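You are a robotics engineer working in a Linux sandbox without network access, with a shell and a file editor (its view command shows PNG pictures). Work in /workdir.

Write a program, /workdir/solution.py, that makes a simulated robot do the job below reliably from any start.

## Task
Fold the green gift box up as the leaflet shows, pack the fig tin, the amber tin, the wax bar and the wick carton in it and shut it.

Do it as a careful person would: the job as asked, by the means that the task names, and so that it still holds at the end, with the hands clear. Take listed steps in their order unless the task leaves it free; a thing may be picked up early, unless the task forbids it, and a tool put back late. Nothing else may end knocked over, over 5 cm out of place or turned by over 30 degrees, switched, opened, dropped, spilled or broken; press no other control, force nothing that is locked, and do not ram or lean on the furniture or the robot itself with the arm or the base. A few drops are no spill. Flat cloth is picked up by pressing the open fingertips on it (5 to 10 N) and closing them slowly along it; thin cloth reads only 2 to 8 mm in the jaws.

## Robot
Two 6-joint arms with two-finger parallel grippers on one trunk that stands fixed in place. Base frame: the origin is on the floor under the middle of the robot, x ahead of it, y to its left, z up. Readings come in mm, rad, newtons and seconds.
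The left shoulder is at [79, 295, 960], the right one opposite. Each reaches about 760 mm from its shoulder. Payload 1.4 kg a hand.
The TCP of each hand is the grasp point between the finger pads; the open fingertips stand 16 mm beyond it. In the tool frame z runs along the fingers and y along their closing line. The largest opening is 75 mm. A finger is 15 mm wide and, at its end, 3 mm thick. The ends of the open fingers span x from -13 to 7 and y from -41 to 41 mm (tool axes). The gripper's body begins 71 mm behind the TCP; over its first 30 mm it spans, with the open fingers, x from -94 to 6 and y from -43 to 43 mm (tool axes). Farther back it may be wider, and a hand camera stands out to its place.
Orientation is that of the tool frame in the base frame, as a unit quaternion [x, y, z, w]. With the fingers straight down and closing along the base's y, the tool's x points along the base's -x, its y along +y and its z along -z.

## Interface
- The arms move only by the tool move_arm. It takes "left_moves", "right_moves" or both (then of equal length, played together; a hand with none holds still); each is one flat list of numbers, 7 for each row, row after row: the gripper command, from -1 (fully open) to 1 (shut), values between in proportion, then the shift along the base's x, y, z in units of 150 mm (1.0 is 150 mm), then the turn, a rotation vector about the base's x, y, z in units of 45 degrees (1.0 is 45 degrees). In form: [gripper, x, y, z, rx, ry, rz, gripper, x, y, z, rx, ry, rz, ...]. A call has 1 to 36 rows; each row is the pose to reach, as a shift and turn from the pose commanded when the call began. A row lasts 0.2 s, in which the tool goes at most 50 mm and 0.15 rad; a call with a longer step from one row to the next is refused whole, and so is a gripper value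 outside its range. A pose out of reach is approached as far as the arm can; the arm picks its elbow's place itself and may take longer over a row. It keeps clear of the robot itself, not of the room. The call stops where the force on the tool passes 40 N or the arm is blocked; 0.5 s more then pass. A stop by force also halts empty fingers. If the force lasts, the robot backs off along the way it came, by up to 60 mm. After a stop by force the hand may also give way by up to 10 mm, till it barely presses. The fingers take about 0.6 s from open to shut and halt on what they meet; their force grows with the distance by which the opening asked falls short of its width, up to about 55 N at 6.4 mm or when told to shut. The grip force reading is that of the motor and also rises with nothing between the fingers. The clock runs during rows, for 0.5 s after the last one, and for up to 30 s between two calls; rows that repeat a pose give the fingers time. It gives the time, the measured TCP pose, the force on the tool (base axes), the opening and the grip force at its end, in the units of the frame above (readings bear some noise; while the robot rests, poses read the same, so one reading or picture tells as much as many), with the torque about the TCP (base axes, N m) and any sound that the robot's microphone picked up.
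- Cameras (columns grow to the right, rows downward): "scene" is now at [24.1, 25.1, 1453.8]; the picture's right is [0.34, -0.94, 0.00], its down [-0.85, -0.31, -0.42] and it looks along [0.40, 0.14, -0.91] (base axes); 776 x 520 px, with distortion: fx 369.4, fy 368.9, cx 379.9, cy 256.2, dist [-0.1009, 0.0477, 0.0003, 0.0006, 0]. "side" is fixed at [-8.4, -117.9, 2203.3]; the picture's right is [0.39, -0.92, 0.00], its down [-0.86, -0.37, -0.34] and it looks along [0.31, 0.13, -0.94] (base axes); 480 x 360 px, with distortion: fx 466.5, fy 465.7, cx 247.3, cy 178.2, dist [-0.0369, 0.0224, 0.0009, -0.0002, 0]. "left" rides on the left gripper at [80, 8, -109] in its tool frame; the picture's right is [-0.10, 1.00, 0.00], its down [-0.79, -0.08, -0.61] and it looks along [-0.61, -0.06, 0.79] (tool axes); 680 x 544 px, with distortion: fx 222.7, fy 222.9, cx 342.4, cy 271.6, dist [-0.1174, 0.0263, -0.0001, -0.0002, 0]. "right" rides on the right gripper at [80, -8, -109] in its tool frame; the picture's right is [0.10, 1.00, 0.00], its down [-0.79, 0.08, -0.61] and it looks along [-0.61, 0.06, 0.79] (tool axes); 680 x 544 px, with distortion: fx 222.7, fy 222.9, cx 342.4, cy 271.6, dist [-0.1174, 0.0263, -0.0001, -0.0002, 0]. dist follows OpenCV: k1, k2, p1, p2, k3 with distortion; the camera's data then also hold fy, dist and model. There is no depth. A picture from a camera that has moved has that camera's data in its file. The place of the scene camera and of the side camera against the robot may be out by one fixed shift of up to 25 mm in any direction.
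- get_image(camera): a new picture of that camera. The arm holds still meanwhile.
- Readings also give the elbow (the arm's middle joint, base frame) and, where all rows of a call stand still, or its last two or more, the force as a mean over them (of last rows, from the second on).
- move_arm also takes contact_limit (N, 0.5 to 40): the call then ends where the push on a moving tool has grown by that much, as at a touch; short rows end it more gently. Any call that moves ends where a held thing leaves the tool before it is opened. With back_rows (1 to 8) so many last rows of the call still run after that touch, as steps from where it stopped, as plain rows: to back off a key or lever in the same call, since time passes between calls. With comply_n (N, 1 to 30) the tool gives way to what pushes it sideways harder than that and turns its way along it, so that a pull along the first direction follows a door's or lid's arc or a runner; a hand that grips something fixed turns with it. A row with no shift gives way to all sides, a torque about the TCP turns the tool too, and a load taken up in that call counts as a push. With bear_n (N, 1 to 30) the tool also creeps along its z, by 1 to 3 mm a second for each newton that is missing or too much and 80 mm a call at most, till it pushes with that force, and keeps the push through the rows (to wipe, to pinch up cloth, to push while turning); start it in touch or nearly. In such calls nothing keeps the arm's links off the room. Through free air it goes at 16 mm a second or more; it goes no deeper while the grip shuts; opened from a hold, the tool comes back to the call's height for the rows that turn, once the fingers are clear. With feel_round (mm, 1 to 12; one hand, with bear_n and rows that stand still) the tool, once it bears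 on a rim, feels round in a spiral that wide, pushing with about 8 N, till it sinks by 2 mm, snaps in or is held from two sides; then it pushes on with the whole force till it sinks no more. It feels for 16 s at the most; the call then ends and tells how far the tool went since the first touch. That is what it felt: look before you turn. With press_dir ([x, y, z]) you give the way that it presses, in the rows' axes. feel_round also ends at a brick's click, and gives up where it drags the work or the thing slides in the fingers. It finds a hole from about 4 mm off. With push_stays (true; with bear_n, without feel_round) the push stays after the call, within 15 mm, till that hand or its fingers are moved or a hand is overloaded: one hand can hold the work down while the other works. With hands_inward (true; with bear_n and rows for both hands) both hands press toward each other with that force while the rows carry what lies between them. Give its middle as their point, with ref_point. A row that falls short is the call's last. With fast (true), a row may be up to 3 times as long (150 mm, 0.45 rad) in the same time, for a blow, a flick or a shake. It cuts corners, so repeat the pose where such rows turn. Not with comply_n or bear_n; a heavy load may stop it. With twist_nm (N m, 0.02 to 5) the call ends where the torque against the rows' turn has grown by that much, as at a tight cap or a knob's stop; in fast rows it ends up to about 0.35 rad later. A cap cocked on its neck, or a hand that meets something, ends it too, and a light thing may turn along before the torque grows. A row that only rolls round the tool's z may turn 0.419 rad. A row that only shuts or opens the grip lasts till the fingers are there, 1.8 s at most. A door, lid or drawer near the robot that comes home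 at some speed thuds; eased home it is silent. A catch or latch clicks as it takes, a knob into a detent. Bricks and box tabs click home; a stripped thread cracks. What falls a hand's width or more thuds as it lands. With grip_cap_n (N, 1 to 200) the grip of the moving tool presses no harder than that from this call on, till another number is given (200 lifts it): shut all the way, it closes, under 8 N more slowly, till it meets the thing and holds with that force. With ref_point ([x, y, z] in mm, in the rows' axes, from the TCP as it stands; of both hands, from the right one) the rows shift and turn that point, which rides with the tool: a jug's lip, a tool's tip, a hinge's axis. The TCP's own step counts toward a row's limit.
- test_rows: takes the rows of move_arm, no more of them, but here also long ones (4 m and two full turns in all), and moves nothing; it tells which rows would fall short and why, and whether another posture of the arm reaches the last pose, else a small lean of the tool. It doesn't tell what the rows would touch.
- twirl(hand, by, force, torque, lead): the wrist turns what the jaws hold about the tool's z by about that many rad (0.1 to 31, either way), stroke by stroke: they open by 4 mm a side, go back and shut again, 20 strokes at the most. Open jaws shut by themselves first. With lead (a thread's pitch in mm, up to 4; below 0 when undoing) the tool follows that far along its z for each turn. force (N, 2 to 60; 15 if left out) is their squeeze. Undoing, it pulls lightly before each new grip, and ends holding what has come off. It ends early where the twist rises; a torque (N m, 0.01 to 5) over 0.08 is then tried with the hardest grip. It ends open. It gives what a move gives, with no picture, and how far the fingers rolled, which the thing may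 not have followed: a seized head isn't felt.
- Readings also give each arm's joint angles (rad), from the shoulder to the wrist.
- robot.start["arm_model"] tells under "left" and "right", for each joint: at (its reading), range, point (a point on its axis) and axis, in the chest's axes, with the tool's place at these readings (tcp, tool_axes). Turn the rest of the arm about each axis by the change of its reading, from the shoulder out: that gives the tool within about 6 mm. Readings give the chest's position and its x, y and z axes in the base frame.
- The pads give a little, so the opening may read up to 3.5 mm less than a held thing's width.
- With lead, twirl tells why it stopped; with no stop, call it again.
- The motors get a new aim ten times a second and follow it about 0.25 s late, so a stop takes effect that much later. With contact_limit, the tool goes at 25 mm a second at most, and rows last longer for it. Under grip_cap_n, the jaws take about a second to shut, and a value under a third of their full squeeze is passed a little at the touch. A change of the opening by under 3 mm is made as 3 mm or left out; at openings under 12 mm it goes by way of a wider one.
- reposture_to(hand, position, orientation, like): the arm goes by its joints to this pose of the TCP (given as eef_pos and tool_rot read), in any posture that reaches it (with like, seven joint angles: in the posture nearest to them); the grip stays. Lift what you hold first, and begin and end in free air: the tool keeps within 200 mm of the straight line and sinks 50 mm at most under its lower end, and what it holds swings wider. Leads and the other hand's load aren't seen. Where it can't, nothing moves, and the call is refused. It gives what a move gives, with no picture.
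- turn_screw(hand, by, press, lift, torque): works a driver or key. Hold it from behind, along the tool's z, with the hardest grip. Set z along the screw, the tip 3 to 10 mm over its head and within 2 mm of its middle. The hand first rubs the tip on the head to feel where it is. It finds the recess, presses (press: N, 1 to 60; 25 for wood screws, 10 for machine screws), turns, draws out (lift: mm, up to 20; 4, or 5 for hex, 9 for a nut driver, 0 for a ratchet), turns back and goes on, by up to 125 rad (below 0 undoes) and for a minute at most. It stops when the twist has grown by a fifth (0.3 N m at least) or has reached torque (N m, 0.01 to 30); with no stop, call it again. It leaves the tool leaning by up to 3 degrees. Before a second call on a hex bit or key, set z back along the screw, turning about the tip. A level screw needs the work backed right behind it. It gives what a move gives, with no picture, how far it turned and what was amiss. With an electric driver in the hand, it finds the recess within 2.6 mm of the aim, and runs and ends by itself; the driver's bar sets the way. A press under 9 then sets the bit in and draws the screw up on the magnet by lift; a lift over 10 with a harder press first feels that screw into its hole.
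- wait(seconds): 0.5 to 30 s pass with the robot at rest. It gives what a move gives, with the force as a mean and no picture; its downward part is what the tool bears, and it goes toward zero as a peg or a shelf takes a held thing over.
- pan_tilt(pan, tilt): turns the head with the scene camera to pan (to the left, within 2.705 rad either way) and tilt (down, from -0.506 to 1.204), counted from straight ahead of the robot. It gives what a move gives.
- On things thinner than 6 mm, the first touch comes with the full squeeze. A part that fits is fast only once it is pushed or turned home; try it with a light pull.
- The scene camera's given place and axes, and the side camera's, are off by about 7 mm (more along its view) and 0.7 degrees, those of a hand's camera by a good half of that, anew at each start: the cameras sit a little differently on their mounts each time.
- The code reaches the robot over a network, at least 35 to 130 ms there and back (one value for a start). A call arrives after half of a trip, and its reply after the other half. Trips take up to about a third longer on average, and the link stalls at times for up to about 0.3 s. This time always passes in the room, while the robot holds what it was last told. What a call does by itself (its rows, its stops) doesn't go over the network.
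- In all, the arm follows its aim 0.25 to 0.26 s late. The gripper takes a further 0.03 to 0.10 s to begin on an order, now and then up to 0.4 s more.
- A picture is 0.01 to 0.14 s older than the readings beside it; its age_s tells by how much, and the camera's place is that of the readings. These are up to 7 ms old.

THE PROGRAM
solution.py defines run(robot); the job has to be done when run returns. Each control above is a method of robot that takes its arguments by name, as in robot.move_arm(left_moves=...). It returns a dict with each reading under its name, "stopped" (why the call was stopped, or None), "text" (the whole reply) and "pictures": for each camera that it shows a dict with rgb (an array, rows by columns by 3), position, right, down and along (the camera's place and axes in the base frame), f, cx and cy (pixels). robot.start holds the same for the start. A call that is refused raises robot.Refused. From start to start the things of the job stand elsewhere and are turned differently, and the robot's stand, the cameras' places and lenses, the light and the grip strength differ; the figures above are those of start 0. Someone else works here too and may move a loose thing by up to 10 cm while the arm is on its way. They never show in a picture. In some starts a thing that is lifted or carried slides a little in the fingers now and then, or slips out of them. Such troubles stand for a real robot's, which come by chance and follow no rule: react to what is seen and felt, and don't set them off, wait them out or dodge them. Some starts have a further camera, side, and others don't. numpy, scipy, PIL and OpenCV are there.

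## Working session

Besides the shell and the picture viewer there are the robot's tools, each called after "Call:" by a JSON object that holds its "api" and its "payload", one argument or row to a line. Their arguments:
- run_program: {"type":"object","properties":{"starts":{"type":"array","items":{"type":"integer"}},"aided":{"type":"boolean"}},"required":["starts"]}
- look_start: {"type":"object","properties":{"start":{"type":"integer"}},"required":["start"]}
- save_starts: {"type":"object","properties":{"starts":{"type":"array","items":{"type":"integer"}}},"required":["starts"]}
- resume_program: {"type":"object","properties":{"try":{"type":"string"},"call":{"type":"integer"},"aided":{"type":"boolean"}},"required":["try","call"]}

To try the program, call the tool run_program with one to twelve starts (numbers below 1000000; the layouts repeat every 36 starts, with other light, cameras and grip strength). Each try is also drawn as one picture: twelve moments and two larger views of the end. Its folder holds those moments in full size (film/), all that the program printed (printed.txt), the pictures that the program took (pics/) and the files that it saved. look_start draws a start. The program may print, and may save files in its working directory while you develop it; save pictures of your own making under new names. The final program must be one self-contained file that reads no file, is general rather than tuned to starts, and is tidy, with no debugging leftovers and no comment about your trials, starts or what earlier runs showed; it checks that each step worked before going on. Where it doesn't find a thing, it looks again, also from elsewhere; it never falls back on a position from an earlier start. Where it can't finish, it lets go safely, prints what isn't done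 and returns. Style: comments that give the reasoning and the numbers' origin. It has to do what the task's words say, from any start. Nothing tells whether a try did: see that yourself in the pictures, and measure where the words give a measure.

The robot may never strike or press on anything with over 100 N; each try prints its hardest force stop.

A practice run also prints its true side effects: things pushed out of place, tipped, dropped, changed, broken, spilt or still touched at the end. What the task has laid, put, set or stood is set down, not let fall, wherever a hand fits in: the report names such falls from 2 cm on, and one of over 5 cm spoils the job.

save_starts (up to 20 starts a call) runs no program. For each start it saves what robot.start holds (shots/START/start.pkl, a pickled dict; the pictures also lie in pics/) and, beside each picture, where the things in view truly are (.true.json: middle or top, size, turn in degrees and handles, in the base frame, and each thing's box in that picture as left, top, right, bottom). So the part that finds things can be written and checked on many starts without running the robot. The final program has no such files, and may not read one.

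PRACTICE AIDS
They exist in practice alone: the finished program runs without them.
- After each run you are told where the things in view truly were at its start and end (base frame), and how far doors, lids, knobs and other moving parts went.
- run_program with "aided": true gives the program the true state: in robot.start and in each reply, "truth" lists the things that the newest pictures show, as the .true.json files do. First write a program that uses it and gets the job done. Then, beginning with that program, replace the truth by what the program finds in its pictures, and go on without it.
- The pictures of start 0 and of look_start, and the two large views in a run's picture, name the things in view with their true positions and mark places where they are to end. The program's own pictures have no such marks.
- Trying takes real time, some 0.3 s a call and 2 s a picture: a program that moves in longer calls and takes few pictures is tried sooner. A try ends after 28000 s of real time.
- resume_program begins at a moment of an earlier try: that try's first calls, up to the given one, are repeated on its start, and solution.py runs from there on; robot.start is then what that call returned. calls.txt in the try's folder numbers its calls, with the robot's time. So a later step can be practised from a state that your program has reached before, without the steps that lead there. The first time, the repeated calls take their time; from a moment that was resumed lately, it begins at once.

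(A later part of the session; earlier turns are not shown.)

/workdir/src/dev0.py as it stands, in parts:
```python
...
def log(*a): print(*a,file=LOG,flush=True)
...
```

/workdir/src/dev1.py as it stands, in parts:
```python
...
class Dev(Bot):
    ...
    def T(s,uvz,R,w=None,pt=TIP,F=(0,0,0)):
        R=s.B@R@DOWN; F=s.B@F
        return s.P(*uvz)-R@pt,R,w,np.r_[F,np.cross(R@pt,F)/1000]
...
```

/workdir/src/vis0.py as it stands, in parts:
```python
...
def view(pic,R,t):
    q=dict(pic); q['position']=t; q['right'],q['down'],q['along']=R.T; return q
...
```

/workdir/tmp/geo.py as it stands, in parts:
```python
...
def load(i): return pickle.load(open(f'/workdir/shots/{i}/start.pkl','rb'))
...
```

View /workdir/start0/pics/000_scene.png

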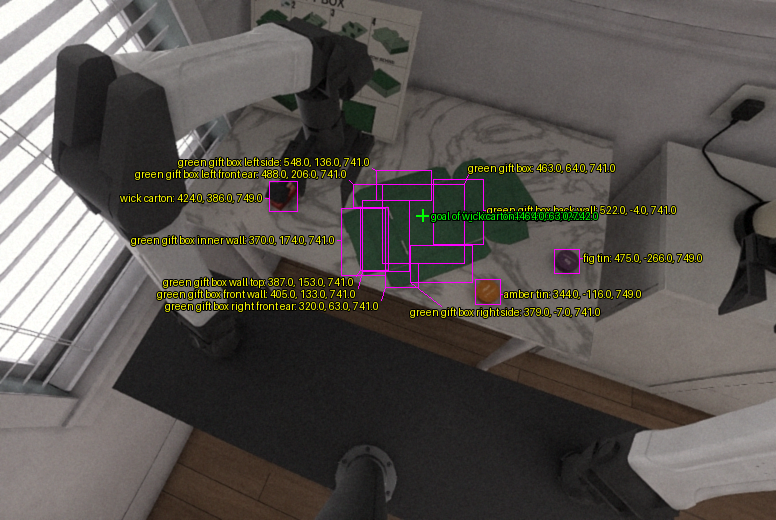

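```bash
cd /workdir; ls runs tmp shots/13 shots/13/pics; ./L 023 | tail -30; cat tmp/m.py; cat tmp/geo.py; cat tmp/lib.py; cat shots/13/pics/*scene.true.json | head -c 3000
```

```text
runs:
003_start3
004_start13
005_start13
006_start13
007_start13
008_start13
009_start13
010_start13
011_start13
012_start13
013_start13
014_start13
015_start13
016_start13
017_start13
018_start13
019_start13
020_start13
021_start13
022_start13
023_start13

shots/13:
pics
start.pkl

shots/13/pics:
000_left.json
000_left.png
000_left.true.json
000_right.json
000_right.png
000_right.true.json
000_scene.json
000_scene.png
000_scene.true.json
000_side.json
000_side.png
000_side.true.json

tmp:
a.png
an.py
b.png
e.py
fcal.py
geo.py
guard.py
kin0.py
lay.py
lib.py
log.txt
m.py
mont.py
mont0.png
mont1.png
mont2.png
outline.py
true.pkl
SAVED sides at call 35
36 away l [0 190 90] is [-2 191 89] F [-0 -0 -3] w0.0 g44  ls=76 rs=73
37  r [-1 -10 70] is [-0 -11 67] F [0 -0 -1] w0.0 g42  ls=76 rs=73
38  r [45 -35 15] is [46 -35 19] F [1 -0 1] w0.0 g42  ls=76 rs=73
   look right 126 moved [0 3 -1] box [398 -26] 2.0
40 hold r [45 -35 0] is [43 -36 -2] F [3 1 15] w0.0 g42  ls=76 rs=73
41  l [-105 113 22] is [-106 116 20] F [-1 0 2] w0.0 g45  ls=76 rs=73
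   look left 176 moved [0 14 -2] box [398 -26] 2.0
43  l [-87 55 22] is [-82 53 23] F [-2 4 1] w0.0 g44  lfe=58 ls=88 rs=73
44  l [-59 47 22] is [-57 49 23] F [-2 3 1] w0.0 g44  lfe=96 ls=87 rs=73
45  l [-39 54 22] is [-37 58 23] F [-3 2 0] w0.0 g44  lfe=123 ls=78 rs=73
46  l [-28 65 22] is [-27 69 22] F [-3 3 1] w0.0 g45  lfe=140 ls=72 rs=73
48   free l [-96 62 22] is [-97 63 21] F [3 -3 -1] w0.0 g45  lfe=72 ls=72 rs=73
49  l [-97 63 80] is [-100 63 80] F [0 1 -3] w0.0 g45  lfe=72 ls=72 rs=73
SAVED ear at call 49
50 away l [0 190 90] is [0 192 88] F [-4 -0 1] w0.0 g44  lfe=72 ls=72 rs=73
51  r [42 -34 70] is [36 -33 69] F [-0 -1 -2] w0.0 g43  lfe=72 ls=72 rs=73
52  r [-20 -40 15] is [-23 -40 15] F [-0 0 1] w0.0 g42  lfe=72 ls=72 rs=73
   look right 116 moved [-2 -4 1] box [398 -26] 2.0
54 hold r [-20 -40 0] is [-28 -45 0] F [-2 -3 16] w0.0 g42  lfe=72 ls=72 rs=73
55  l [105 113 22] is [105 112 24] F [3 -1 2] w0.0 g44  lbe=-3 lfe=72 ls=67 rs=73
   look left 99 moved [2 -20 0] box [398 -26] 2.0
57  l [87 55 22] is [77 50 18] F [4 0 -1] w0.0 g44  lbe=-1 lfe=72 ls=60 rs=73
58  l [59 47 22] is [46 50 16] F [3 -1 -2] w0.0 g45  lbe=-1 lfe=72 ls=60 rs=73
59  l [39 54 22] is [30 60 15] F [4 -2 -2] w0.0 g44  lbe=-1 lfe=72 ls=60 rs=73
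60  l [28 65 22] is [21 71 16] F [2 -2 -1] w0.0 g44  lbe=-1 lfe=72 ls=60 rs=73
62   free l [96 62 22] is [97 63 24] F [-5 2 1] w0.0 g44  lbe=-1 lfe=72 ls=60 rs=73
63  l [97 63 80] is [97 64 74] F [5 -2 -3] w0.0 g45  lbe=-1 lfe=72 ls=60 rs=73
64 away l [0 190 90] is [-1 192 89] F [4 -1 -0] w0.0 g45  lbe=-1 lfe=72 ls=60 rs=73
SAVED lears at call 64
import sys,cv2,numpy as np,glob
# usage: m.py run cols scale names...   (hand pictures are turned upright)
run=sorted(glob.glob(f'/workdir/runs/{sys.argv[1]}*'))[-1]; cols=int(sys.argv[2]); sc=float(sys.argv[3]); names=sys.argv[4:]
fs=sorted(glob.glob(run+'/pics/*.png'))
if names and names[0].startswith('last'): fs=fs[-int(names[0][4:]):]
elif names: fs=[f for n in names for f in fs if n in f.split('/')[-1]]
else: fs=[f for f in fs if '/000_' not in f]
ims=[]
for f in fs:
    im=cv2.imread(f)
    if 'left' in f or 'right' in f: im=im[::-1,::-1]
    elif 'scene' in f: im=im[:,48:728]
    im=np.clip(im*min(2.0,150/np.percentile(im,75)),0,255).astype(np.uint8)
    im=cv2.resize(im,(int(680*sc),int(544*sc)),interpolation=cv2.INTER_AREA if sc<1 else cv2.INTER_CUBIC)
    cv2.putText(im,f.split('/')[-1][:-4],(4,18),0,0.6,(0,255,255),2); ims.append(im)
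while len(ims)%cols: ims.append(ims[0]*0)
cv2.imwrite('/workdir/tmp/a.png',np.vstack([np.hstack(ims[i:i+cols]) for i in range(0,len(ims),cols)]))
import numpy as np, cv2, pickle, json, glob
def load(i): return pickle.load(open(f'/workdir/shots/{i}/start.pkl','rb'))
def truth(i):
    th={}
    for f in glob.glob(f'/workdir/shots/{i}/pics/*.true.json'):
        for t in json.load(open(f))['things']: th[t['name']]=t
    return th
def loadpic(path):
    p=json.load(open(path[:-4]+'.json'))
    for k in ['position','right','down','along','dist']: p[k]=np.array(p[k],float)
    p['rgb']=cv2.imread(path)[...,::-1].copy()
    return p
def project(p,X):
    X=np.asarray(X,float)-p['position']
    z=X@p['along']; x=X@p['right']/z; y=X@p['down']/z
    k1,k2,p1,p2,k3=p['dist']; r2=x*x+y*y
    s=1+k1*r2+k2*r2*r2+k3*r2**3
    xd=x*s+2*p1*x*y+p2*(r2+2*x*x); yd=y*s+p1*(r2+2*y*y)+2*p2*x*y
    return np.stack([p['f']*xd+p['cx'],p['fy']*yd+p['cy']],-1)
def rays(p,uv):
    uv=np.asarray(uv,float)
    xd=(uv[...,0]-p['cx'])/p['f']; yd=(uv[...,1]-p['cy'])/p['fy']
    x,y=xd.copy(),yd.copy(); k1,k2,p1,p2,k3=p['dist']
    for _ in range(20):
        r2=x*x+y*y; s=1+k1*r2+k2*r2*r2+k3*r2**3
        x=(xd-2*p1*x*y-p2*(r2+2*x*x))/s; y=(yd-p1*(r2+2*y*y)-2*p2*x*y)/s
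    return x[...,None]*p['right']+y[...,None]*p['down']+p['along']
def onplane(p,uv,z):
    d=rays(p,uv); t=(z-p['position'][2])/d[...,2]
    return p['position']+d*t[...,None]
def ortho(p,o,ex,ey,w,h,s):
    u,v=np.meshgrid(np.arange(w),np.arange(h))
    X=np.asarray(o,float)+(u[...,None]*np.asarray(ex)+v[...,None]*np.asarray(ey))*s
    m=project(p,X).astype(np.float32)
    return cv2.remap(p['rgb'],m[...,0],m[...,1],cv2.INTER_CUBIC)
import os,sys; sys.path.insert(0,'/workdir/tmp'); os.chdir('/workdir/tmp')
from geo import *
exec(open('/workdir/src/dev0.py').read()); exec(open('/workdir/src/vis0.py').read())
os.chdir('/workdir')
{"time_s": 0.0, "things": [{"name": "green gift box", "centre": [398.0, -27.0, 741.0], "size": [172.0, 131.0, 2.0], "yaw": -88.0, "tilt": 0, "foot_top_z": [740.0, 742.0], "box": [353, 213, 439, 270]}, {"name": "fig tin", "centre": [269.0, -210.0, 749.0], "size": [49.0, 49.0, 19.0], "yaw": -6.0, "tilt": 0, "foot_top_z": [740.0, 759.0], "box": [475, 289, 502, 316]}, {"name": "green gift box inside", "top": [400.0, -27.0, 742.0], "size": [146.0, 96.0], "yaw": -88.0}, {"name": "amber tin", "centre": [400.0, -235.0, 749.0], "size": [49.0, 49.0, 19.0], "yaw": 120.0, "tilt": 0, "foot_top_z": [740.0, 759.0], "box": [483, 230, 509, 254]}, {"name": "wax bar", "centre": [327.0, 194.0, 749.0], "size": [70.0, 36.0, 18.0], "yaw": -88.0, "tilt": 0, "foot_top_z": [740.0, 758.0], "box": [266, 256, 304, 276]}, {"name": "wick carton", "centre": [246.0, 240.0, 749.0], "size": [88.0, 30.0, 18.0], "yaw": -96.0, "tilt": 0, "foot_top_z": [740.0, 758.0], "box": [231, 291, 280, 316]}, {"name": "green gift box right side", "centre": [403.0, -138.0, 741.0], "moves": "turns", "axis": [-1.0, -0.04, 0.0], "pivot": [402.0, -113.0, 741.0], "now": -0.0, "shut_open": [90.0, 0.0],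 "box": [435, 215, 462, 269]}, {"name": "green gift box right front ear", "centre": [311.0, -141.0, 741.0], "handles": [[288.0, -138.0, 741.0]], "moves": "turns", "axis": [-0.04, 1.0, 0.0], "pivot": [340.0, -141.0, 741.0], "now": -0.0, "shut_open": [90.0, 0.0], "box": [440, 268, 463, 298]}, {"name": "green gift box left side", "centre": [394.0, 83.0, 741.0], "moves": "turns", "axis": [1.0, 0.04, 0.0], "pivot": [395.0, 59.0, 741.0], "now": -0.0, "shut_open": [90.0, 0.0], "box": [330, 214, 356, 268]}, {"name": "green gift box left front ear", "centre": [302.0, 80.0, 741.0], "handles": [[280.0, 69.0, 741.0]], "moves": "turns", "axis": [-0.04, 1.0, 0.0], "pivot": [331.0, 82.0, 741.0], "now": -0.0, "shut_open": [90.0, 0.0], "box": [329, 267, 352, 297]}, {"name": "green gift box right back ear", "centre": [492.0, -134.0, 741.0], "handles": [[512.0, -129.0, 741.0]], "moves": "turns", "axis": [0.04, -1.0, 0.0], "pivot": [465.0, -136.0, 741.0], "now": 0.0, "shut_open": [90.0, 0.0], "box": [435, 194, 457, 216]}, {"name": "green gift box front wall", "centre": [308.0, -31.0, 741.0], "moves": "turns", "axis": [-0.04, 1.0, 0.0], "pivot": [333.0, -30.0, 741.0], "now": -0.0, "shut_open": [90.0, 0.0], "box": [351, 269, 441, 293]}, {"name": "green gift box left back ear", "centre": [483.0, 87.0, 741.0], "handles": [[504.0, 78.0, 741.0]], "moves": "turns", "axis": [0.04, -1.0, 0.0], "pivot": [457.0, 86.0, 741.0], "now": 0.0, "shut_open": [90.0, 0.0], "box": [334, 193, 356, 215]}, {"name": "green gift box wall top", "centre": [281.0, -32.0, 741.0], "moves": "turns", "axis": [-0.04, 1.0, 0.0], "pivot": [284.0, -32.0, 741.0], "now": -0.0, "shut_open": [90.0, 0.0], "box": [354, 292, 439, 295]}, {"name": "green gift box inner wall", "centre": [254.0, -33.0, 741.0], "handles": [[239.0, -33.0, 741.0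]], "moves": "turns", "axis": [-
```

```bash
cd /workdir; ls pics | head; ls runs/003_start3/pics | head -30; ls runs/023_start13; ls runs/023_start13/film; ./L 023 | head -48
```

```text
000_left.json
000_left.png
000_right.json
000_right.png
000_scene.json
000_scene.png
000_side.json
000_side.png
002_left.json
002_left.png
004_left.json
004_left.png
007_left.json
007_left.png
009_left.json
009_left.png
013_right.json
013_right.png
015_right.json
015_right.png
017_right.json
017_right.png
019_right.json
019_right.png
021_right.json
021_right.png
024_scene.json
024_scene.png
calls.txt
film
film.png
log.txt
pics
printed.txt
solution.py
state_ear.pkl
state_lears.pkl
state_pried.pkl
state_sides.pkl
00_0s.png
01_14s.png
02_21s.png
03_34s.png
04_46s.png
05_63s.png
06_69s.png
07_83s.png
08_93s.png
09_103s.png
10_110s.png
11_114s.png
5  r [-0 -141 10] is [1 -140 11] F [0 -1 1] w75.0 g0  
   look right 128 moved [-1 -3 3] box [398 -27] 2.0
7 press r [-0 -133 -1] is [-1 -134 -4] F [2 -2 24] w65.5 g5  
8 rotate r [-0 -123 27] is [-4 -125 27] F [1 0 21] w54.1 g6  rs=37
9 free r [0 -99 55] is [-0 -100 53] F [6 5 -0] w75.0 g0  rs=15
10 away r [-0 -190 90] is [1 -190 89] F [4 -0 -0] w75.0 g0  rs=15
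11  l [0 141 10] is [3 140 13] F [-0 0 1] w75.0 g0  rs=15
   look left 128 moved [-0 2 4] box [398 -27] 2.0
13 press l [0 133 -1] is [-4 136 -5] F [0 3 24] w65.9 g3  rs=15
14 rotate l [0 123 27] is [-6 123 21] F [1 -1 21] w39.0 g0  ls=13 rs=15
15 free l [-0 99 55] is [1 99 51] F [4 -3 -1] w75.0 g0  ls=13 rs=15
SAVED pried at call 15
16  l [0 5 15] is [4 4 15] F [1 -1 2] w0.0 g45  ls=13 rs=15
   look left 130 moved [-1 -1 0] box [398 -26] 2.0
18 hold l [0 5 0] is [-1 5 -2] F [-1 1 15] w0.0 g44  ls=13 rs=15
19  r [-0 -146 7] is [-1 -146 7] F [0 0 1] w0.0 g42  ls=13 rs=15
   look right 112 moved [1 5 0] box [398 -26] 2.0
21  r [-0 -127 1] is [0 -128 3] F [2 -5 2] w0.0 g43  ls=13 rs=14
22  r [-0 -115 27] is [-0 -116 26] F [3 -5 -0] w0.0 g42  ls=13 rs=44
23  r [0 -62 25] is [-2 -63 24] F [-1 -3 3] w0.0 g42  ls=13 rs=129
24   free r [0 -113 27] is [1 -114 27] F [-1 1 2] w0.0 g42  ls=13 rs=73
25 away r [-0 -190 90] is [1 -191 90] F [1 1 -2] w0.0 g43  ls=13 rs=73
26 away l [0 190 90] is [-2 193 86] F [2 -0 -1] w0.0 g44  ls=13 rs=73
27  r [-0 -5 15] is [-2 -4 16] F [1 -0 2] w0.0 g42  ls=13 rs=73
   look right 123 moved [4 -7 0] box [398 -26] 2.0
29 hold r [-0 -5 0] is [-1 -10 -1] F [-0 -1 16] w0.0 g42  ls=13 rs=73
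30  l [0 146 7] is [-4 148 6] F [-1 1 2] w0.0 g45  ls=13 rs=73
   look left 143 moved [0 -1 1] box [398 -26] 2.0
32  l [-0 128 1] is [-1 130 1] F [-3 6 2] w0.0 g45  ls=12 rs=73
33  l [-0 112 29] is [-1 115 28] F [-0 5 -0] w0.0 g44  ls=47 rs=73
34  l [0 62 25] is [-4 66 20] F [-3 4 3] w0.0 g44  ls=133 rs=73
35   free l [-0 113 27] is [-1 114 27] F [-1 1 1] w0.0 g45  ls=76 rs=73
SAVED sides at call 35
36 away l [0 190 90] is [-2 191 89] F [-0 -0 -3] w0.0 g44  ls=76 rs=73
37  r [-1 -10 70] is [-0 -11 67] F [0 -0 -1] w0.0 g42  ls=76 rs=73
38  r [45 -35 15] is [46 -35 19] F [1 -0 1] w0.0 g42  ls=76 rs=73
   look right 126 moved [0 3 -1] box [398 -26] 2.0
40 hold r [45 -35 0] is [43 -36 -2] F [3 1 15] w0.0 g42  ls=76 rs=73
41  l [-105 113 22] is [-106 116 20] F [-1 0 2] w0.0 g45  ls=76 rs=73
   look left 176 moved [0 14 -2] box [398 -26] 2.0
43  l [-87 55 22] is [-82 53 23] F [-2 4 1] w0.0 g44  lfe=58 ls=88 rs=73
44  l [-59 47 22] is [-57 49 23] F [-2 3 1] w0.0 g44  lfe=96 ls=87 rs=73
45  l [-39 54 22] is [-37 58 23] F [-3 2 0] w0.0 g44  lfe=123 ls=78 rs=73
46  l [-28 65 22] is [-27 69 22] F [-3 3 1] w0.0 g45  lfe=140 ls=72 rs=73
48   free l [-96 62 22] is [-97 63 21] F [3 -3 -1] w0.0 g45  lfe=72 ls=72 rs=73
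49  l [-97 63 80] is [-100 63 80] F [0 1 -3] w0.0 g45  lfe=72 ls=72 rs=73
SAVED ear at call 49
50 away l [0 190 90] is [0 192 88] F [-4 -0 1] w0.0 g44  lfe=72 ls=72 rs=73
```

```bash
cd /workdir; python tmp/m.py 003 2 1.0 002_left 004_left 007_left 009_left; cp tmp/a.png tmp/b.png; python tmp/m.py 023 2 1.0 last4
```

```text
(no output)
```

View /workdir/tmp/b.png

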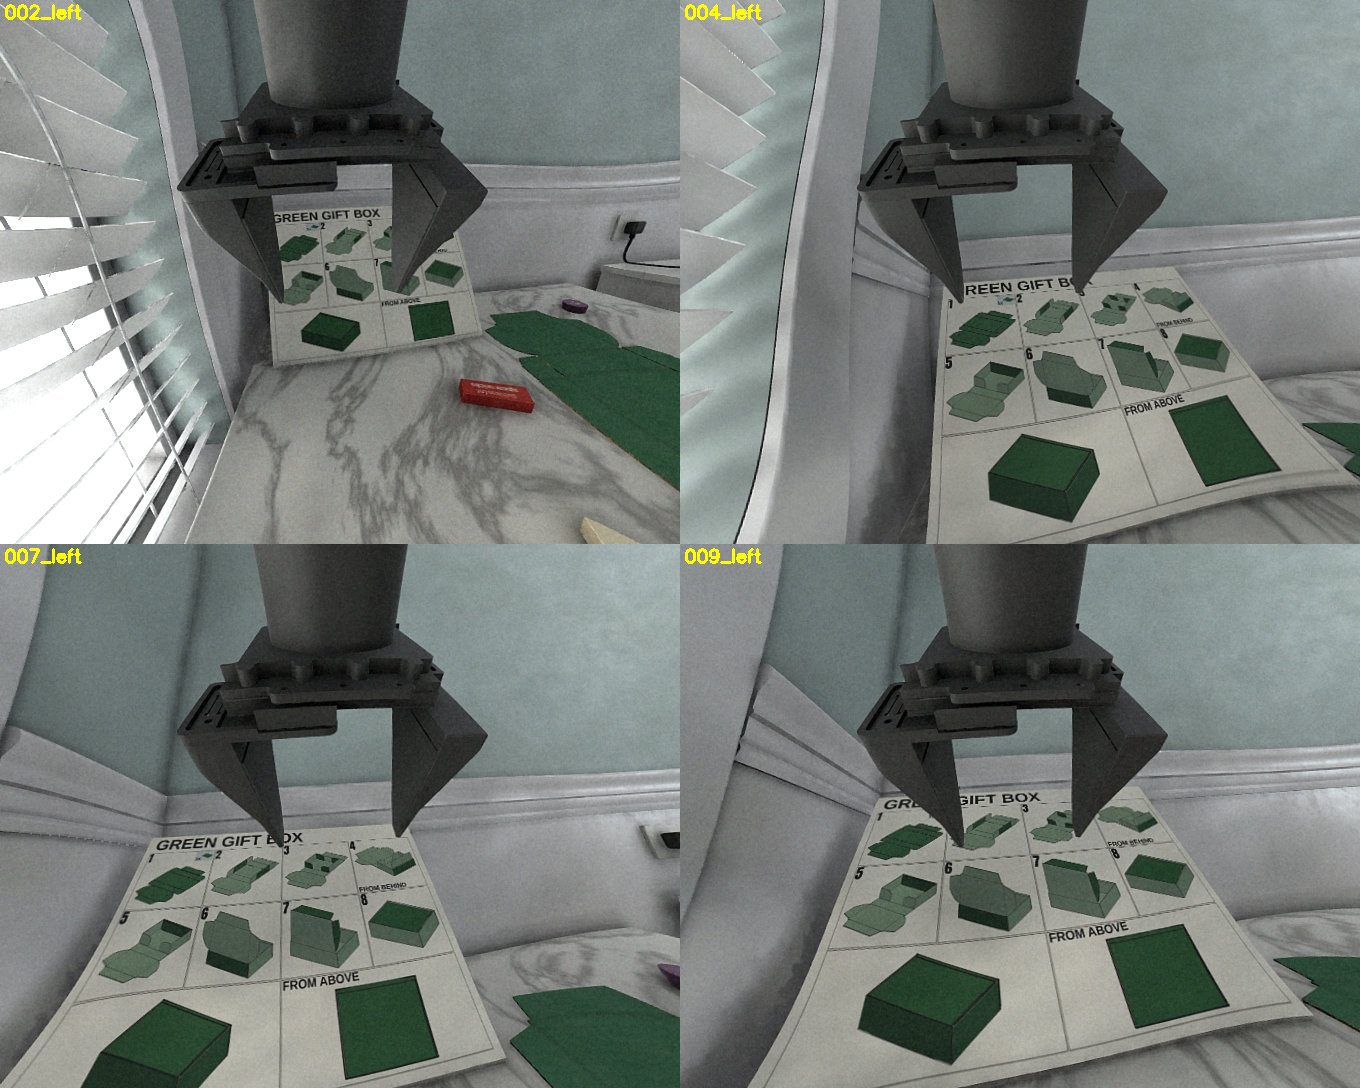

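View /workdir/tmp/a.png

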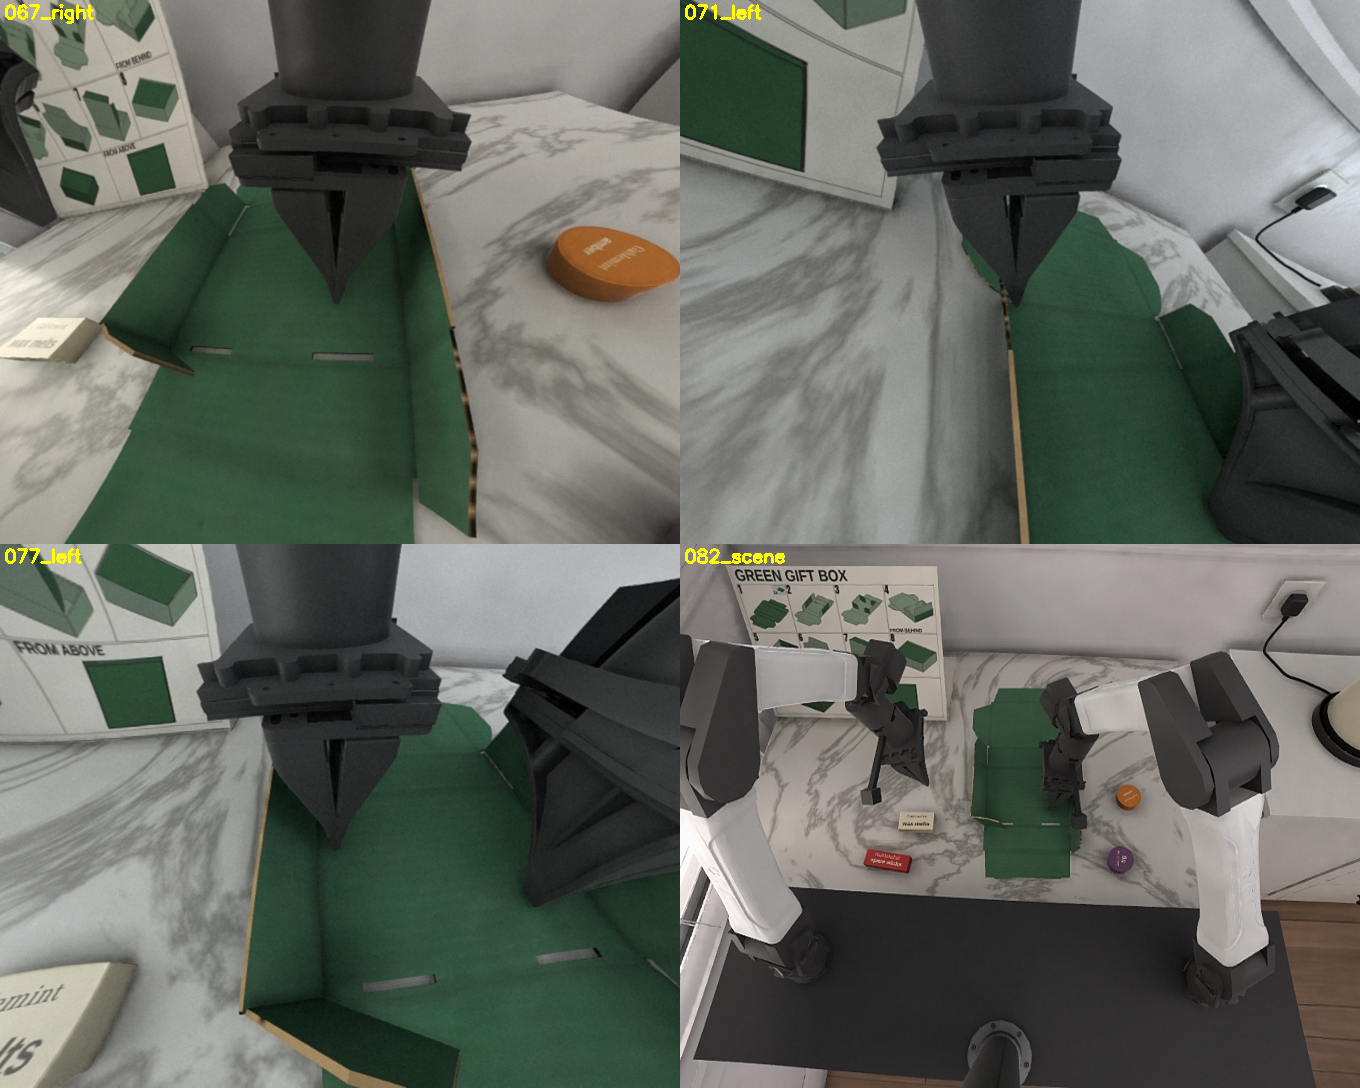

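```bash
mkdir -p /workdir/new; cd /workdir/new
cat > a_geo.py <<'EOF'
import cv2
import numpy as np
from scipy.spatial.transform import Rotation

# Lengths are in mm, forces in N, the folds' and the tool's angles in degrees, joints in rad.
HANDS = ("left", "right")
OTHER = {"left": "right", "right": "left"}
SIDE = {"left": 1, "right": -1}
X, Y, Z = np.eye(3)
TABLE = 740.0                    # height of the table top
DOWN = np.diag([-1.0, 1, -1])    # tool axes with the fingers straight down, closing along y
TIP = (1.5, 0, 16)               # middle of the fingers' ends in the tool frame


class Unfinished(Exception):
    """A step that cannot be got done."""


def turned(vector):
    """Matrix of a rotation vector (rad)."""
    return cv2.Rodrigues(np.array(vector, float))[0]


def turn_of(matrix):
    """Rotation vector (rad) of a matrix."""
    return Rotation.from_matrix(matrix).as_rotvec()


def rx(degrees):
    return turned(np.radians(degrees) * X)


def ry(degrees):
    return turned(np.radians(degrees) * Y)


def rz(degrees):
    return turned(np.radians(degrees) * Z)


def heading(degrees):
    return rz(degrees)[:, 0]


def wrap(degrees, period=360):
    return (degrees + period / 2) % period - period / 2


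def lean(azimuth, tilt, yaw=0):
    """Attitude of a hand that is turned by yaw and whose fingers point tilt off plumb toward azimuth."""
    return turned(np.radians(tilt) * heading(azimuth - 90)) @ rz(yaw)


def ruler(degrees):
    """Cosine and sine of an angle."""
    return heading(degrees)[:2]


# ---------------------------------------------------------------- arms

# Link lengths and joint ranges are those of robot.start["arm_model"]; the left arm mirrors the right.
SHOULDER = np.array([60, -300, 960.0])
WRIST_TO_TCP = np.array([44, 0, 166.3])
UPPER_ARM, FOREARM = 264.0, np.array([245, 0, 60.0])
TOOL_AT_ZERO = np.array([[0, 0, 1], [0, 1, 0], [-1, 0, 0.0]])
MIRROR = np.diag([1.0, -1, 1])
JOINT_LOW = np.array([-2.583, -1.536, 0.035, -1.536, 0.035, -2.059])
JOINT_HIGH = np.array([3.019, 2.059, 3.054, 1.536, 3.107, 2.059])


def chain(hand, q):
    """TCP, tool axes, a point on each joint's axis and these axes."""
    A = turned(q[0] * Z)
    pitch = q[1] + q[2] - np.pi / 2
    shoulder = SHOULDER + 20 * A[:, 0]
    elbow = shoulder + A @ turned(q[1] * Y)[:, 2] * UPPER_ARM
    wrist = elbow + A @ turned(pitch * Y) @ FOREARM
    B = A @ turned((pitch + q[3]) * Y)
    knuckle = wrist + 74 * B[:, 0]
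    R = B @ turned((np.pi / 2 - q[4]) * Z) @ turned(q[5] * X) @ TOOL_AT_ZERO
    p = knuckle + R @ WRIST_TO_TCP
    points = np.array([SHOULDER, shoulder, elbow, wrist, knuckle, knuckle])
    axes = np.array([Z, A[:, 1], A[:, 1], A[:, 1], -B[:, 2], R[:, 2]])
    if hand == "left":
        return MIRROR @ p, MIRROR @ R @ MIRROR, points @ MIRROR, -axes @ MIRROR
    return p, R, points, axes


def forward(hand, q):
    return chain(hand, q)[:2]


def inverse(hand, p, R):
    """Joint angles for a pose of the TCP, or None where the arm is too short."""
    if hand == "left":
        p, R = MIRROR @ p, MIRROR @ R @ MIRROR
    w = p - R @ WRIST_TO_TCP - SHOULDER
    q1 = np.arctan2(w[1], w[0])
    A = turned(q1 * Z)
    z = A.T @ R[:, 2]
    q5 = np.pi / 2 - np.arcsin(np.clip(z[1], -1, 1))
    pitch = np.arctan2(-z[2], z[0])
    pitch += 2 * np.pi * (pitch < -np.pi / 2)
    M = (A @ turned(pitch * Y) @ turned((np.pi / 2 - q5) * Z)).T @ R @ TOOL_AT_ZERO.T
    out, up = np.hypot(w[0], w[1]) - 20 - 74 * np.cos(pitch), w[2] + 74 * np.sin(pitch)
    span, fore = np.hypot(out, up), np.linalg.norm(FOREARM)
    c = (UPPER_ARM ** 2 + fore ** 2 - span ** 2) / (2 * UPPER_ARM * fore)
    if abs(c) > 1:
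        return None
    q2 = np.arctan2(out, up) - np.arccos((UPPER_ARM ** 2 + span ** 2 - fore ** 2) / (2 * UPPER_ARM * span))
    q3 = np.pi - np.arccos(c) + np.arctan2(FOREARM[2], FOREARM[0])
    return np.array([q1, q2, q3, pitch - (q2 + q3 - np.pi / 2), q5, np.arctan2(M[2, 1], M[1, 1])])


def leeway(hand, p, R):
    """How far (rad) the nearest joint is from its end at a pose; below zero it is out of reach."""
    q = inverse(hand, p, R)
    return -9.0 if q is None else min((q - JOINT_LOW).min(), (JOINT_HIGH - q).min())


# ---------------------------------------------------------------- the blank

# The box's frame: origin on the table under the middle of the floor, u toward the lid, v to the
# left, z up. The outlines are measured on the flat blank.
CARD = 1.5
HALF_U, HALF_V, WALL = 65.5, 86.2, 48.6


def panel(parent, pivot, axis, outline, flip=1):
    outline = np.array(outline, float)[::flip] * [1, flip]
    return parent, np.array([pivot[0], flip * pivot[1], 0.0]), np.array([flip * axis[0], axis[1], 0.0]), outline


def strip(u0, u1, half0, half1):
    return [(u0, -half0), (u1, -half1), (u1, half1), (u0, half0)]


# name: the panel that it hangs on, a point of the crease, the axis that folds it inward, outline
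PANELS = {
    "floor": panel(None, (0, 0), (0, 0), strip(-HALF_U, HALF_U, HALF_V, HALF_V)),
    "front wall": panel("floor", (-HALF_U, 0), (0, 1), strip(-114.1, -HALF_U, HALF_V, HALF_V)),
    "wall top": panel("front wall", (-114.1, 0), (0, 1), strip(-120, -114.1, 84, 84)),
    "inner wall": panel("wall top", (-120, 0), (0, 1), [
        (-165.8, -81.2), (-120, -84), (-120, 84), (-165.8, 81.2), (-165.8, 65), (-168, 63), (-168, 31),
        (-165.8, 29), (-165.8, -29), (-168, -31), (-168, -63), (-165.8, -65)]),
    "back wall": panel("floor", (HALF_U, 0), (0, -1), strip(HALF_U, 114, 84.5, 84.5)),
    "lid": panel("back wall", (114, 0), (0, -1), strip(114, 237.2, 82.1, 82.1)),
    "flap": panel("lid", (237.2, 0), (0, -1), strip(237.2, 277.3, 77, 65.5)),
}
for _hand, _flip in SIDE.items():
    PANELS[_hand + " side"] = panel("floor", (0, HALF_V), (1, 0), [
        (-62.7, HALF_V), (62.7, HALF_V), (62.7, 135.1), (-62.7, 135.1)], _flip)
    PANELS[_hand + " front ear"] = panel(_hand + " side", (-62.7, 0), (0, 1), [
        (-121, 90), (-62.7, 90), (-62.7, 133.5), (-103.5, 133.5), (-121, 124.2)], _flip)
    PANELS[_hand + " back ear"] = panel(_hand + " side", (62.7, 0), (0, -1), [
        (62.7, 90), (117, 90), (117, 124.2), (99.5, 133.4), (62.7, 133.4)], _flip)
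    PANELS[_hand + " wing"] = panel("lid", (0, 82.1), (1, 0), [
        (120.5, 82.1), (231.4, 82.1), (215.3, 122.7), (167, 122.7), (150, 115.5), (137, 106.3), (125.5, 93)], _flip)
FOLDS = list(PANELS)[1:]


def frames(folds):
    """For each panel, the turn and shift that take its flat outline to its place in the box's frame."""
    out = {"floor": (np.eye(3), CARD / 2 * Z)}
    for name in FOLDS:
        parent, pivot, axis, _ = PANELS[name]
        (R0, t0), R = out[parent], turned(np.radians(folds.get(name, 0)) * axis)
        out[name] = R0 @ R, R0 @ (pivot - R @ pivot) + t0
    return out


def hangs_on(name, fold):
    return name is not None and (name == fold or hangs_on(PANELS[name][0], fold))


def within(outline, points):
    a, b = outline, np.roll(outline, -1, 0)
    x, y = points[:, :1], points[:, 1:2]
    with np.errstate(all="ignore"):
        crossed = ((a[:, 1] > y) != (b[:, 1] > y)) & (x < (b - a)[:, 0] * (y - a[:, 1]) / (b - a)[:, 1] + a[:, 0])
    return crossed.sum(1) % 2 == 1


def sample_rims(step=4.0):
    """Points along all outlines: their panel, place, direction, and whether the card is cut there."""
    rows = []
    for name, (*_, outline) in PANELS.items():
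        for a, b in zip(outline, np.roll(outline, -1, 0)):
            length = np.linalg.norm(b - a)
            n = int((length - 3) / step)
            rows += [(name, (*a + (b - a) * (1.5 + (i + 0.5) * (length - 3) / n) / length, 0), (*(b - a) / length, 0))
                     for i in range(n)]
    names, points, along = (np.array(column) for column in zip(*rows))
    beyond = points + 0.2 * np.cross(along, Z)
    creased = np.zeros(len(names), bool)
    for name, (parent, *_, outline) in PANELS.items():
        joined = [n for n in PANELS if n == parent or PANELS[n][0] == name]
        creased |= np.isin(names, joined) & within(outline, beyond)
    return names, points, along, ~creased


RIM_PANEL, RIM_POINT, RIM_ALONG, RIM_CUT = sample_rims()


def sight_lines(placed, eye, points, own=None):
    """Whether the rays from the eye through the points meet card: before the point, and anywhere."""
    rays = points - eye
    before, anywhere = np.zeros((2, len(points)), bool)
    for name, (R, t) in placed.items():
        e, d = (eye - t) @ R, rays @ R
        with np.errstate(all="ignore"):
            s = -e[2] / d[:, 2]
        met = within(PANELS[name][3], e + d * s[:, None]) & (s > 0) & (own != name)
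        anywhere |= met
        before |= met & ((1 - s) * np.linalg.norm(rays, axis=1) > 2)
    return before, anywhere


EOF
cat > b_vis.py <<'EOF'
# ---------------------------------------------------------------- pictures

class View:
    """A picture with its lens and the camera's pose (axes R: right, down, along; place t)."""

    def __init__(self, picture):
        self.focal = np.array([picture["f"], picture["fy"]])
        self.centre = np.array([picture["cx"], picture["cy"]])
        self.dist = np.array(picture["dist"], float)
        self.R = np.array([picture["right"], picture["down"], picture["along"]], float).T
        self.t = np.array(picture["position"], float)
        # The bright greys (table top, walls) give the colour cast, which is taken out.
        rgb = picture["rgb"].astype(np.float32)
        some = rgb[::4, ::4].reshape(-1, 3)
        level = some.mean(1) + 1
        grey = (level > np.percentile(level, 60)) & (some.max(1) < 245) & (np.ptp(some, axis=1) < 0.3 * level)
        cast = np.median(some[grey] / level[grey, None], axis=0) if grey.sum() > 50 else np.ones(3, np.float32)
        self.rgb = cv2.GaussianBlur(rgb / cast, (0, 0), 0.7)

    def project(self, points):
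        c = (points - self.t) @ self.R
        x, y = (c[..., i] / np.maximum(c[..., 2], 1e-3) for i in (0, 1))
        k1, k2, p1, p2, k3 = self.dist
        r2 = np.minimum(x * x + y * y, 9)
        s = 1 + r2 * (k1 + r2 * (k2 + r2 * k3))
        return self.centre + self.focal * np.stack([x * s + 2 * p1 * x * y + p2 * (r2 + 2 * x * x),
                                                    y * s + 2 * p2 * x * y + p1 * (r2 + 2 * y * y)], -1)

    def shows(self, points, border=4):
        px, rays = self.project(points), points - self.t
        ahead = rays @ self.R[:, 2] > 0.4 * np.linalg.norm(rays, axis=-1)
        return ahead & (px > border).all(-1) & (px < np.array(self.rgb.shape[1::-1]) - 1 - border).all(-1)

    def colours(self, px):
        px = px.astype(np.float32)
        return cv2.remap(self.rgb, px[..., 0], px[..., 1], cv2.INTER_LINEAR, borderMode=cv2.BORDER_REPLICATE)

    def gradient(self, points):
        """Pixels of the points, and how these move with them (points x 2 x 3)."""
        px = self.project(points)
        return px, np.stack([(self.project(points + 0.1 * e) - px) / 0.1 for e in np.eye(3)], -1)


def peak(score, strength, offsets, least):
    """Along each profile: whether there is a peak, and its place to a fraction of a pixel."""
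    j = score.argmax(1)
    i = np.arange(len(j))
    found = (score[i, j] > least) & (j > 0) & (j < len(offsets) - 1)
    j = np.clip(j, 1, len(offsets) - 2)
    a, b, c = strength[i, j - 1], strength[i, j], strength[i, j + 1]
    return found, offsets[j] + 0.5 * np.clip(0.5 * (a - c) / np.minimum(a - 2 * b + c, -1e-6), -1, 1)


def rim_points(placed, flat, names):
    out = np.zeros_like(flat)
    for name in set(names):
        R, t = placed[name]
        out[names == name] = flat[names == name] @ R.T + t
    return out


def visible_rims(view, folds):
    """The rim points that the view should show, either as the end of the green against the table or
    as the thin brown line of the cut card: their numbers, flat places, normals in the picture, kinds."""
    placed = frames(folds)
    points = rim_points(placed, RIM_POINT, RIM_PANEL)
    along, outward, face = (rim_points(placed, RIM_POINT + d, RIM_PANEL) - points
                            for d in (RIM_ALONG, np.cross(RIM_ALONG, Z), Z))
    _, G = view.gradient(points)
    normal = np.einsum("nij,nj->ni", G, along)[:, ::-1] * [1, -1]
    normal /= np.linalg.norm(normal, axis=1, keepdims=True) + 1e-9
    g = np.einsum("ni,nij->nj", normal, G)
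    scale = (g * outward).sum(1)
    normal *= np.sign(scale)[:, None]
    scale, to_eye = np.abs(scale), view.t - points
    clear = view.shows(points) & ~sight_lines(placed, view.t, points, RIM_PANEL)[0]
    step = clear & (scale > 0.15 * np.linalg.norm(g, axis=1))
    for px in (1.5, 3.5):
        step &= ~sight_lines(placed, view.t, points + outward * (px / np.maximum(scale, 0.05))[:, None])[1]
    width = CARD * np.abs((g * face).sum(1)) * RIM_CUT * ((to_eye * outward).sum(1) > 0)
    line = clear & (width > 0.5) & (points[:, 2] > 12) & (~step | (width > 1.5))
    k = np.flatnonzero(step | line)
    flat = RIM_POINT + np.outer(np.sign((to_eye * face).sum(1)) * ~line * CARD / 2, Z)
    return k, flat[k], normal[k], line[k]


def find_rims(view, px, normal, line, reach):
    """Searches across each rim point, by its reach in pixels: whether the rim is there, and where."""
    s = np.arange(-np.ceil(reach.max()) - 4, np.ceil(reach.max()) + 4.1, 0.5)
    r, g, b = np.moveaxis(view.colours(px[:, None] + normal[:, None] * s[:, None]), -1, 0)
    offsets = s[6:-6]
    near = np.exp(-0.5 * (offsets / reach[:, None]) ** 2) * (np.abs(offsets) <= reach[:, None] + 1)

    def at(a, *shifts):
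        return sum(a[:, 6 + i:a.shape[1] - 6 + i] for i in shifts) / len(shifts)

    green, level = (g - r) / (g + r + 10), (r + g + b) / 3
    inner, outer = (-6, -5, -4), (4, 5, 6)
    fall = 2 * (at(g - r, -2, -1) - at(g - r, 1, 2)) / (at(level, *inner) + 10)
    # The card's green is about 0.3 on this scale, the grey table 0; the dark hands are no background.
    edge = (at(green, *inner) > 0.14) & (at(green, *outer) < 0.09) & (at(level, *outer) > 1.15 * at(level, *inner))
    brown = r - (g + b) / 2
    ridge = (at(brown, -1, 0, 1) - np.maximum(at(brown, -6, -5), at(brown, 5, 6))) / (at(level, 0) + 20)
    line = line[:, None]
    return peak(np.where(line, 0.7 * ridge, fall * edge) * near, np.where(line, at(brown, -1, 0, 1) / 50, fall), offsets, 0.05)


def fit_blank(view, doubt, folds, loose):
    """Fits the blank's rims to a view whose pose is given in the box's frame.

    doubt is the covariance of that pose (mm, rad); loose tells the standard deviation of each fold
    that is to be measured. Returns the pose's correction and new covariance, the folds with their
    standard deviations, and for each rim point in view its panel and whether it fits.
    """
    R0, t0, start = view.R, view.t, dict(folds)
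    prior = np.diag(np.r_[np.zeros(6), np.radians(list(loose.values())) ** 2])
    prior[:6, :6] = doubt
    x, weight = np.zeros(len(prior)), np.linalg.inv(prior)

    def place():
        view.R, view.t = turned(x[3:6]) @ R0, t0 + x[:3]
        return {**start, **{name: start[name] + np.degrees(a) for name, a in zip(loose, x[6:])}}

    def linearise(k, flat, normal):
        placed = frames(place())
        points = rim_points(placed, flat, RIM_PANEL[k])
        px, G = view.gradient(points)
        g = np.einsum("ni,nij->nj", normal, G)
        columns = [-g, np.cross(g, points - view.t)]
        for name in loose:
            (R, t), (_, pivot, axis, _) = placed[name], PANELS[name]
            moved = np.isin(RIM_PANEL[k], [n for n in PANELS if hangs_on(n, name)])
            columns.append((np.cross(R @ axis, points - R @ pivot - t) * g).sum(1) * moved)
        return px, np.column_stack(columns)

    for narrow in (1, 0.5, 0.25, 0.1, 0.03):
        k, flat, normal, line = visible_rims(view, place())
        if len(k) < 10:
            return None
        px, J = linearise(k, flat, normal)
        spread = narrow * np.sqrt(np.einsum("ni,ij,nj->n", J, prior, J))
        found, offset = find_rims(view, px, normal, line, np.minimum(2.2 * spread + 2.5, 45))
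        seen = px + normal * offset[:, None]
        for soft in (1, 0.6, 0.4, 0.3):
            px, J = linearise(k, flat, normal)
            miss = ((seen - px) * normal).sum(1)
            # Neighbouring points err alike, so each counts as a quarter; far misses count little.
            tolerance = np.maximum(0.7, 1.5 * soft * spread)
            w = found / (tolerance ** 2 + miss ** 2) / 4
            posterior = np.linalg.inv(weight + (J.T * w) @ J)
            x += posterior @ (J.T @ (w * miss) - weight @ x)
    sd = dict(zip(loose, np.degrees(np.sqrt(np.diag(posterior)[6:]))))
    return x[:6], posterior[:6, :6], place(), sd, RIM_PANEL[k], found & (np.abs(miss) < 1.2)


def finger_rims():
    """Points on the outlines of the open fingers as a hand's camera sees them: place, direction, outside."""
    back = [(6, 41.4, 11.6), (6, 42.4, 6.6), (6, 43.2, 1.6), (6, 44.1, -3.4), (6, 44.9, -8.4), (6, 46.4, -13.4),
            (6, 50.6, -23.4), (6, 54.8, -33.4)]
    pad = [(-7.1, 37.5, 11.5), (-11.3, 37.5, 6.7), (-15.7, 37.5, 2.1), (-19.3, 37.5, -3.3), (-26, 37.5, -14.6),
           (-33.1, 37.5, -25.5)]
    end = [(6, 38.4, 15.9), (6, 39.6, 15.9)]
    rows = np.array([(a + s * (b - a), (b - a) / np.linalg.norm(b - a), outside)
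                     for line, outside in ((back, Y), (pad, Z - X), (end, Z))
                     for a, b in zip(np.array(line), np.array(line[1:])) for s in (1 / 6, 1 / 2, 5 / 6)])
    return np.moveaxis(np.concatenate([rows, rows * [1, -1, 1]]), 1, 0)


def fit_mount(view, R0, t0):
    """The pose of a hand's camera in the tool frame, from the open fingers in its picture."""
    points, along, outside = finger_rims()

    def project(x, p=points):
        view.R, view.t = turned(np.radians(x[3:])) @ R0, t0 + x[:3]
        return view.project(p)

    x = np.zeros(6)
    px = project(x)
    normal = (project(x, points + along) - px)[:, ::-1] * [1, -1]
    normal *= (np.sign((normal * (project(x, points + outside) - px)).sum(1)) / np.linalg.norm(normal, axis=1))[:, None]
    tries = np.array([(a, b, s) for a in np.arange(-18, 19, 1.5) for b in np.arange(-21, 22, 1.5)
                      for s in np.arange(0.92, 1.09, 0.02)])
    tries = px.mean(0) + (px - px.mean(0)) * tries[:, 2, None, None] + tries[:, None, :2]
    rise = np.log((view.colours(tries + 1.5 * normal)[..., 1] + 15) / (view.colours(tries - 1.5 * normal)[..., 1] + 15))
    px = tries[np.clip(rise, -0.1, 0.3).sum(1).argmax()]
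    weight = np.diag(np.repeat([3, 0.3], 3) ** -2.0)
    for reach in (3, 2, 2):
        s = np.arange(-reach - 1, reach + 1.1, 0.5)
        level = view.colours(px[:, None] + normal[:, None] * s[:, None])[..., 1] + 15
        rise = (level[:, 4:] - level[:, :-4]) / level.mean(1, keepdims=True)
        found, offset = peak(rise, rise, s[2:-2], 0.1)
        seen = px + normal * offset[:, None]
        for soft in (3, 1, 0.5, 0.5):
            miss = ((seen - project(x)) * normal).sum(1)
            J = np.stack([((project(x + 0.01 * e) - project(x)) * normal).sum(1) / 0.01 for e in np.eye(6)], 1)
            w = 2 * found / (1 + (miss / soft) ** 2)
            x += np.linalg.solve(weight + (J.T * w) @ J, J.T @ (w * miss) - weight @ x)
        px = project(x)
    return view.R, view.t, np.mean(found & (np.abs(miss) < 1))


EOF
cd /workdir; python - <<'EOF'
import sys; sys.path.insert(0,'tmp')
from geo import load
exec(open('new/a_geo.py').read()); exec(open('new/b_vis.py').read())
import time
print(len(RIM_PANEL),RIM_CUT.sum())
for i in (0,5,13,20):
    s=load(i)
    for h in HANDS:
        v=View(s['pictures'][h]); R=Rotation.from_quat(s[h+'_tool_rot']).as_matrix(); p=np.array(s[h+'_eef_pos'])
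        R0,t0=R.T@v.R,(v.t-p)@R
        t=time.time(); Rm,tm,ok=fit_mount(v,R0,t0)
        q=np.delete(np.array(s[h+'_joint angles']),2); pf,Rf=forward(h,q)
        print(i,h,t0.round(1),tm.round(1),np.degrees(turn_of(Rm@R0.T)).round(2),round(ok,2),round(time.time()-t,2),(pf-p).round(1),np.abs(inverse(h,pf,Rf)-q).max()<1e-6, R0[:,2].round(3))
EOF
```

```text
1209 409
0 left [  79.1    7.4 -109.6] [  76.2    8.6 -105.7] [-0.02  0.13 -0.12] 0.83 0.04 [-0.1  0.2  0. ] True [-0.608 -0.06   0.792]
0 right [  79.7   -7.8 -110. ] [  81.8   -7.  -110.9] [-0.16  0.01  0.08] 0.94 0.03 [ 0.   0.2 -0.3] True [-0.608  0.061  0.792]
5 left [  80.9    8.3 -109.2] [  77.5   10.7 -105.8] [ 0.12  0.08 -0.13] 0.87 0.02 [-0.  -0.1 -0.1] True [-0.608 -0.058  0.792]
5 right [  80.5   -7.8 -109.6] [  83.8   -8.4 -108. ] [-0.29 -0.    0.1 ] 1.0 0.03 [-0.4 -0.4 -0.1] True [-0.608  0.06   0.791]
13 left [  79.1    7.9 -109.4] [  74.2    6.2 -108. ] [-0.09 -0.09  0.11] 1.0 0.02 [ 0.3  0.4 -0.1] True [-0.609 -0.061  0.791]
13 right [  79.5   -7.3 -109.9] [  75.7   -7.3 -107.2] [-0.04 -0.11 -0.05] 1.0 0.02 [-0.1 -0.1  0. ] True [-0.608  0.058  0.792]
20 left [  79.3    8.8 -109.3] [  78.5   12.5 -109. ] [-0.13  0.12  0.07] 0.96 0.02 [ 0.1  0.1 -0. ] True [-0.609 -0.057  0.791]
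20 right [  80.    -7.7 -109.9] [  79.6   -4.2 -109. ] [ 0.15 -0.05 -0.22] 1.0 0.03 [0.2 0.2 0.2] True [-0.608  0.061  0.791]
```

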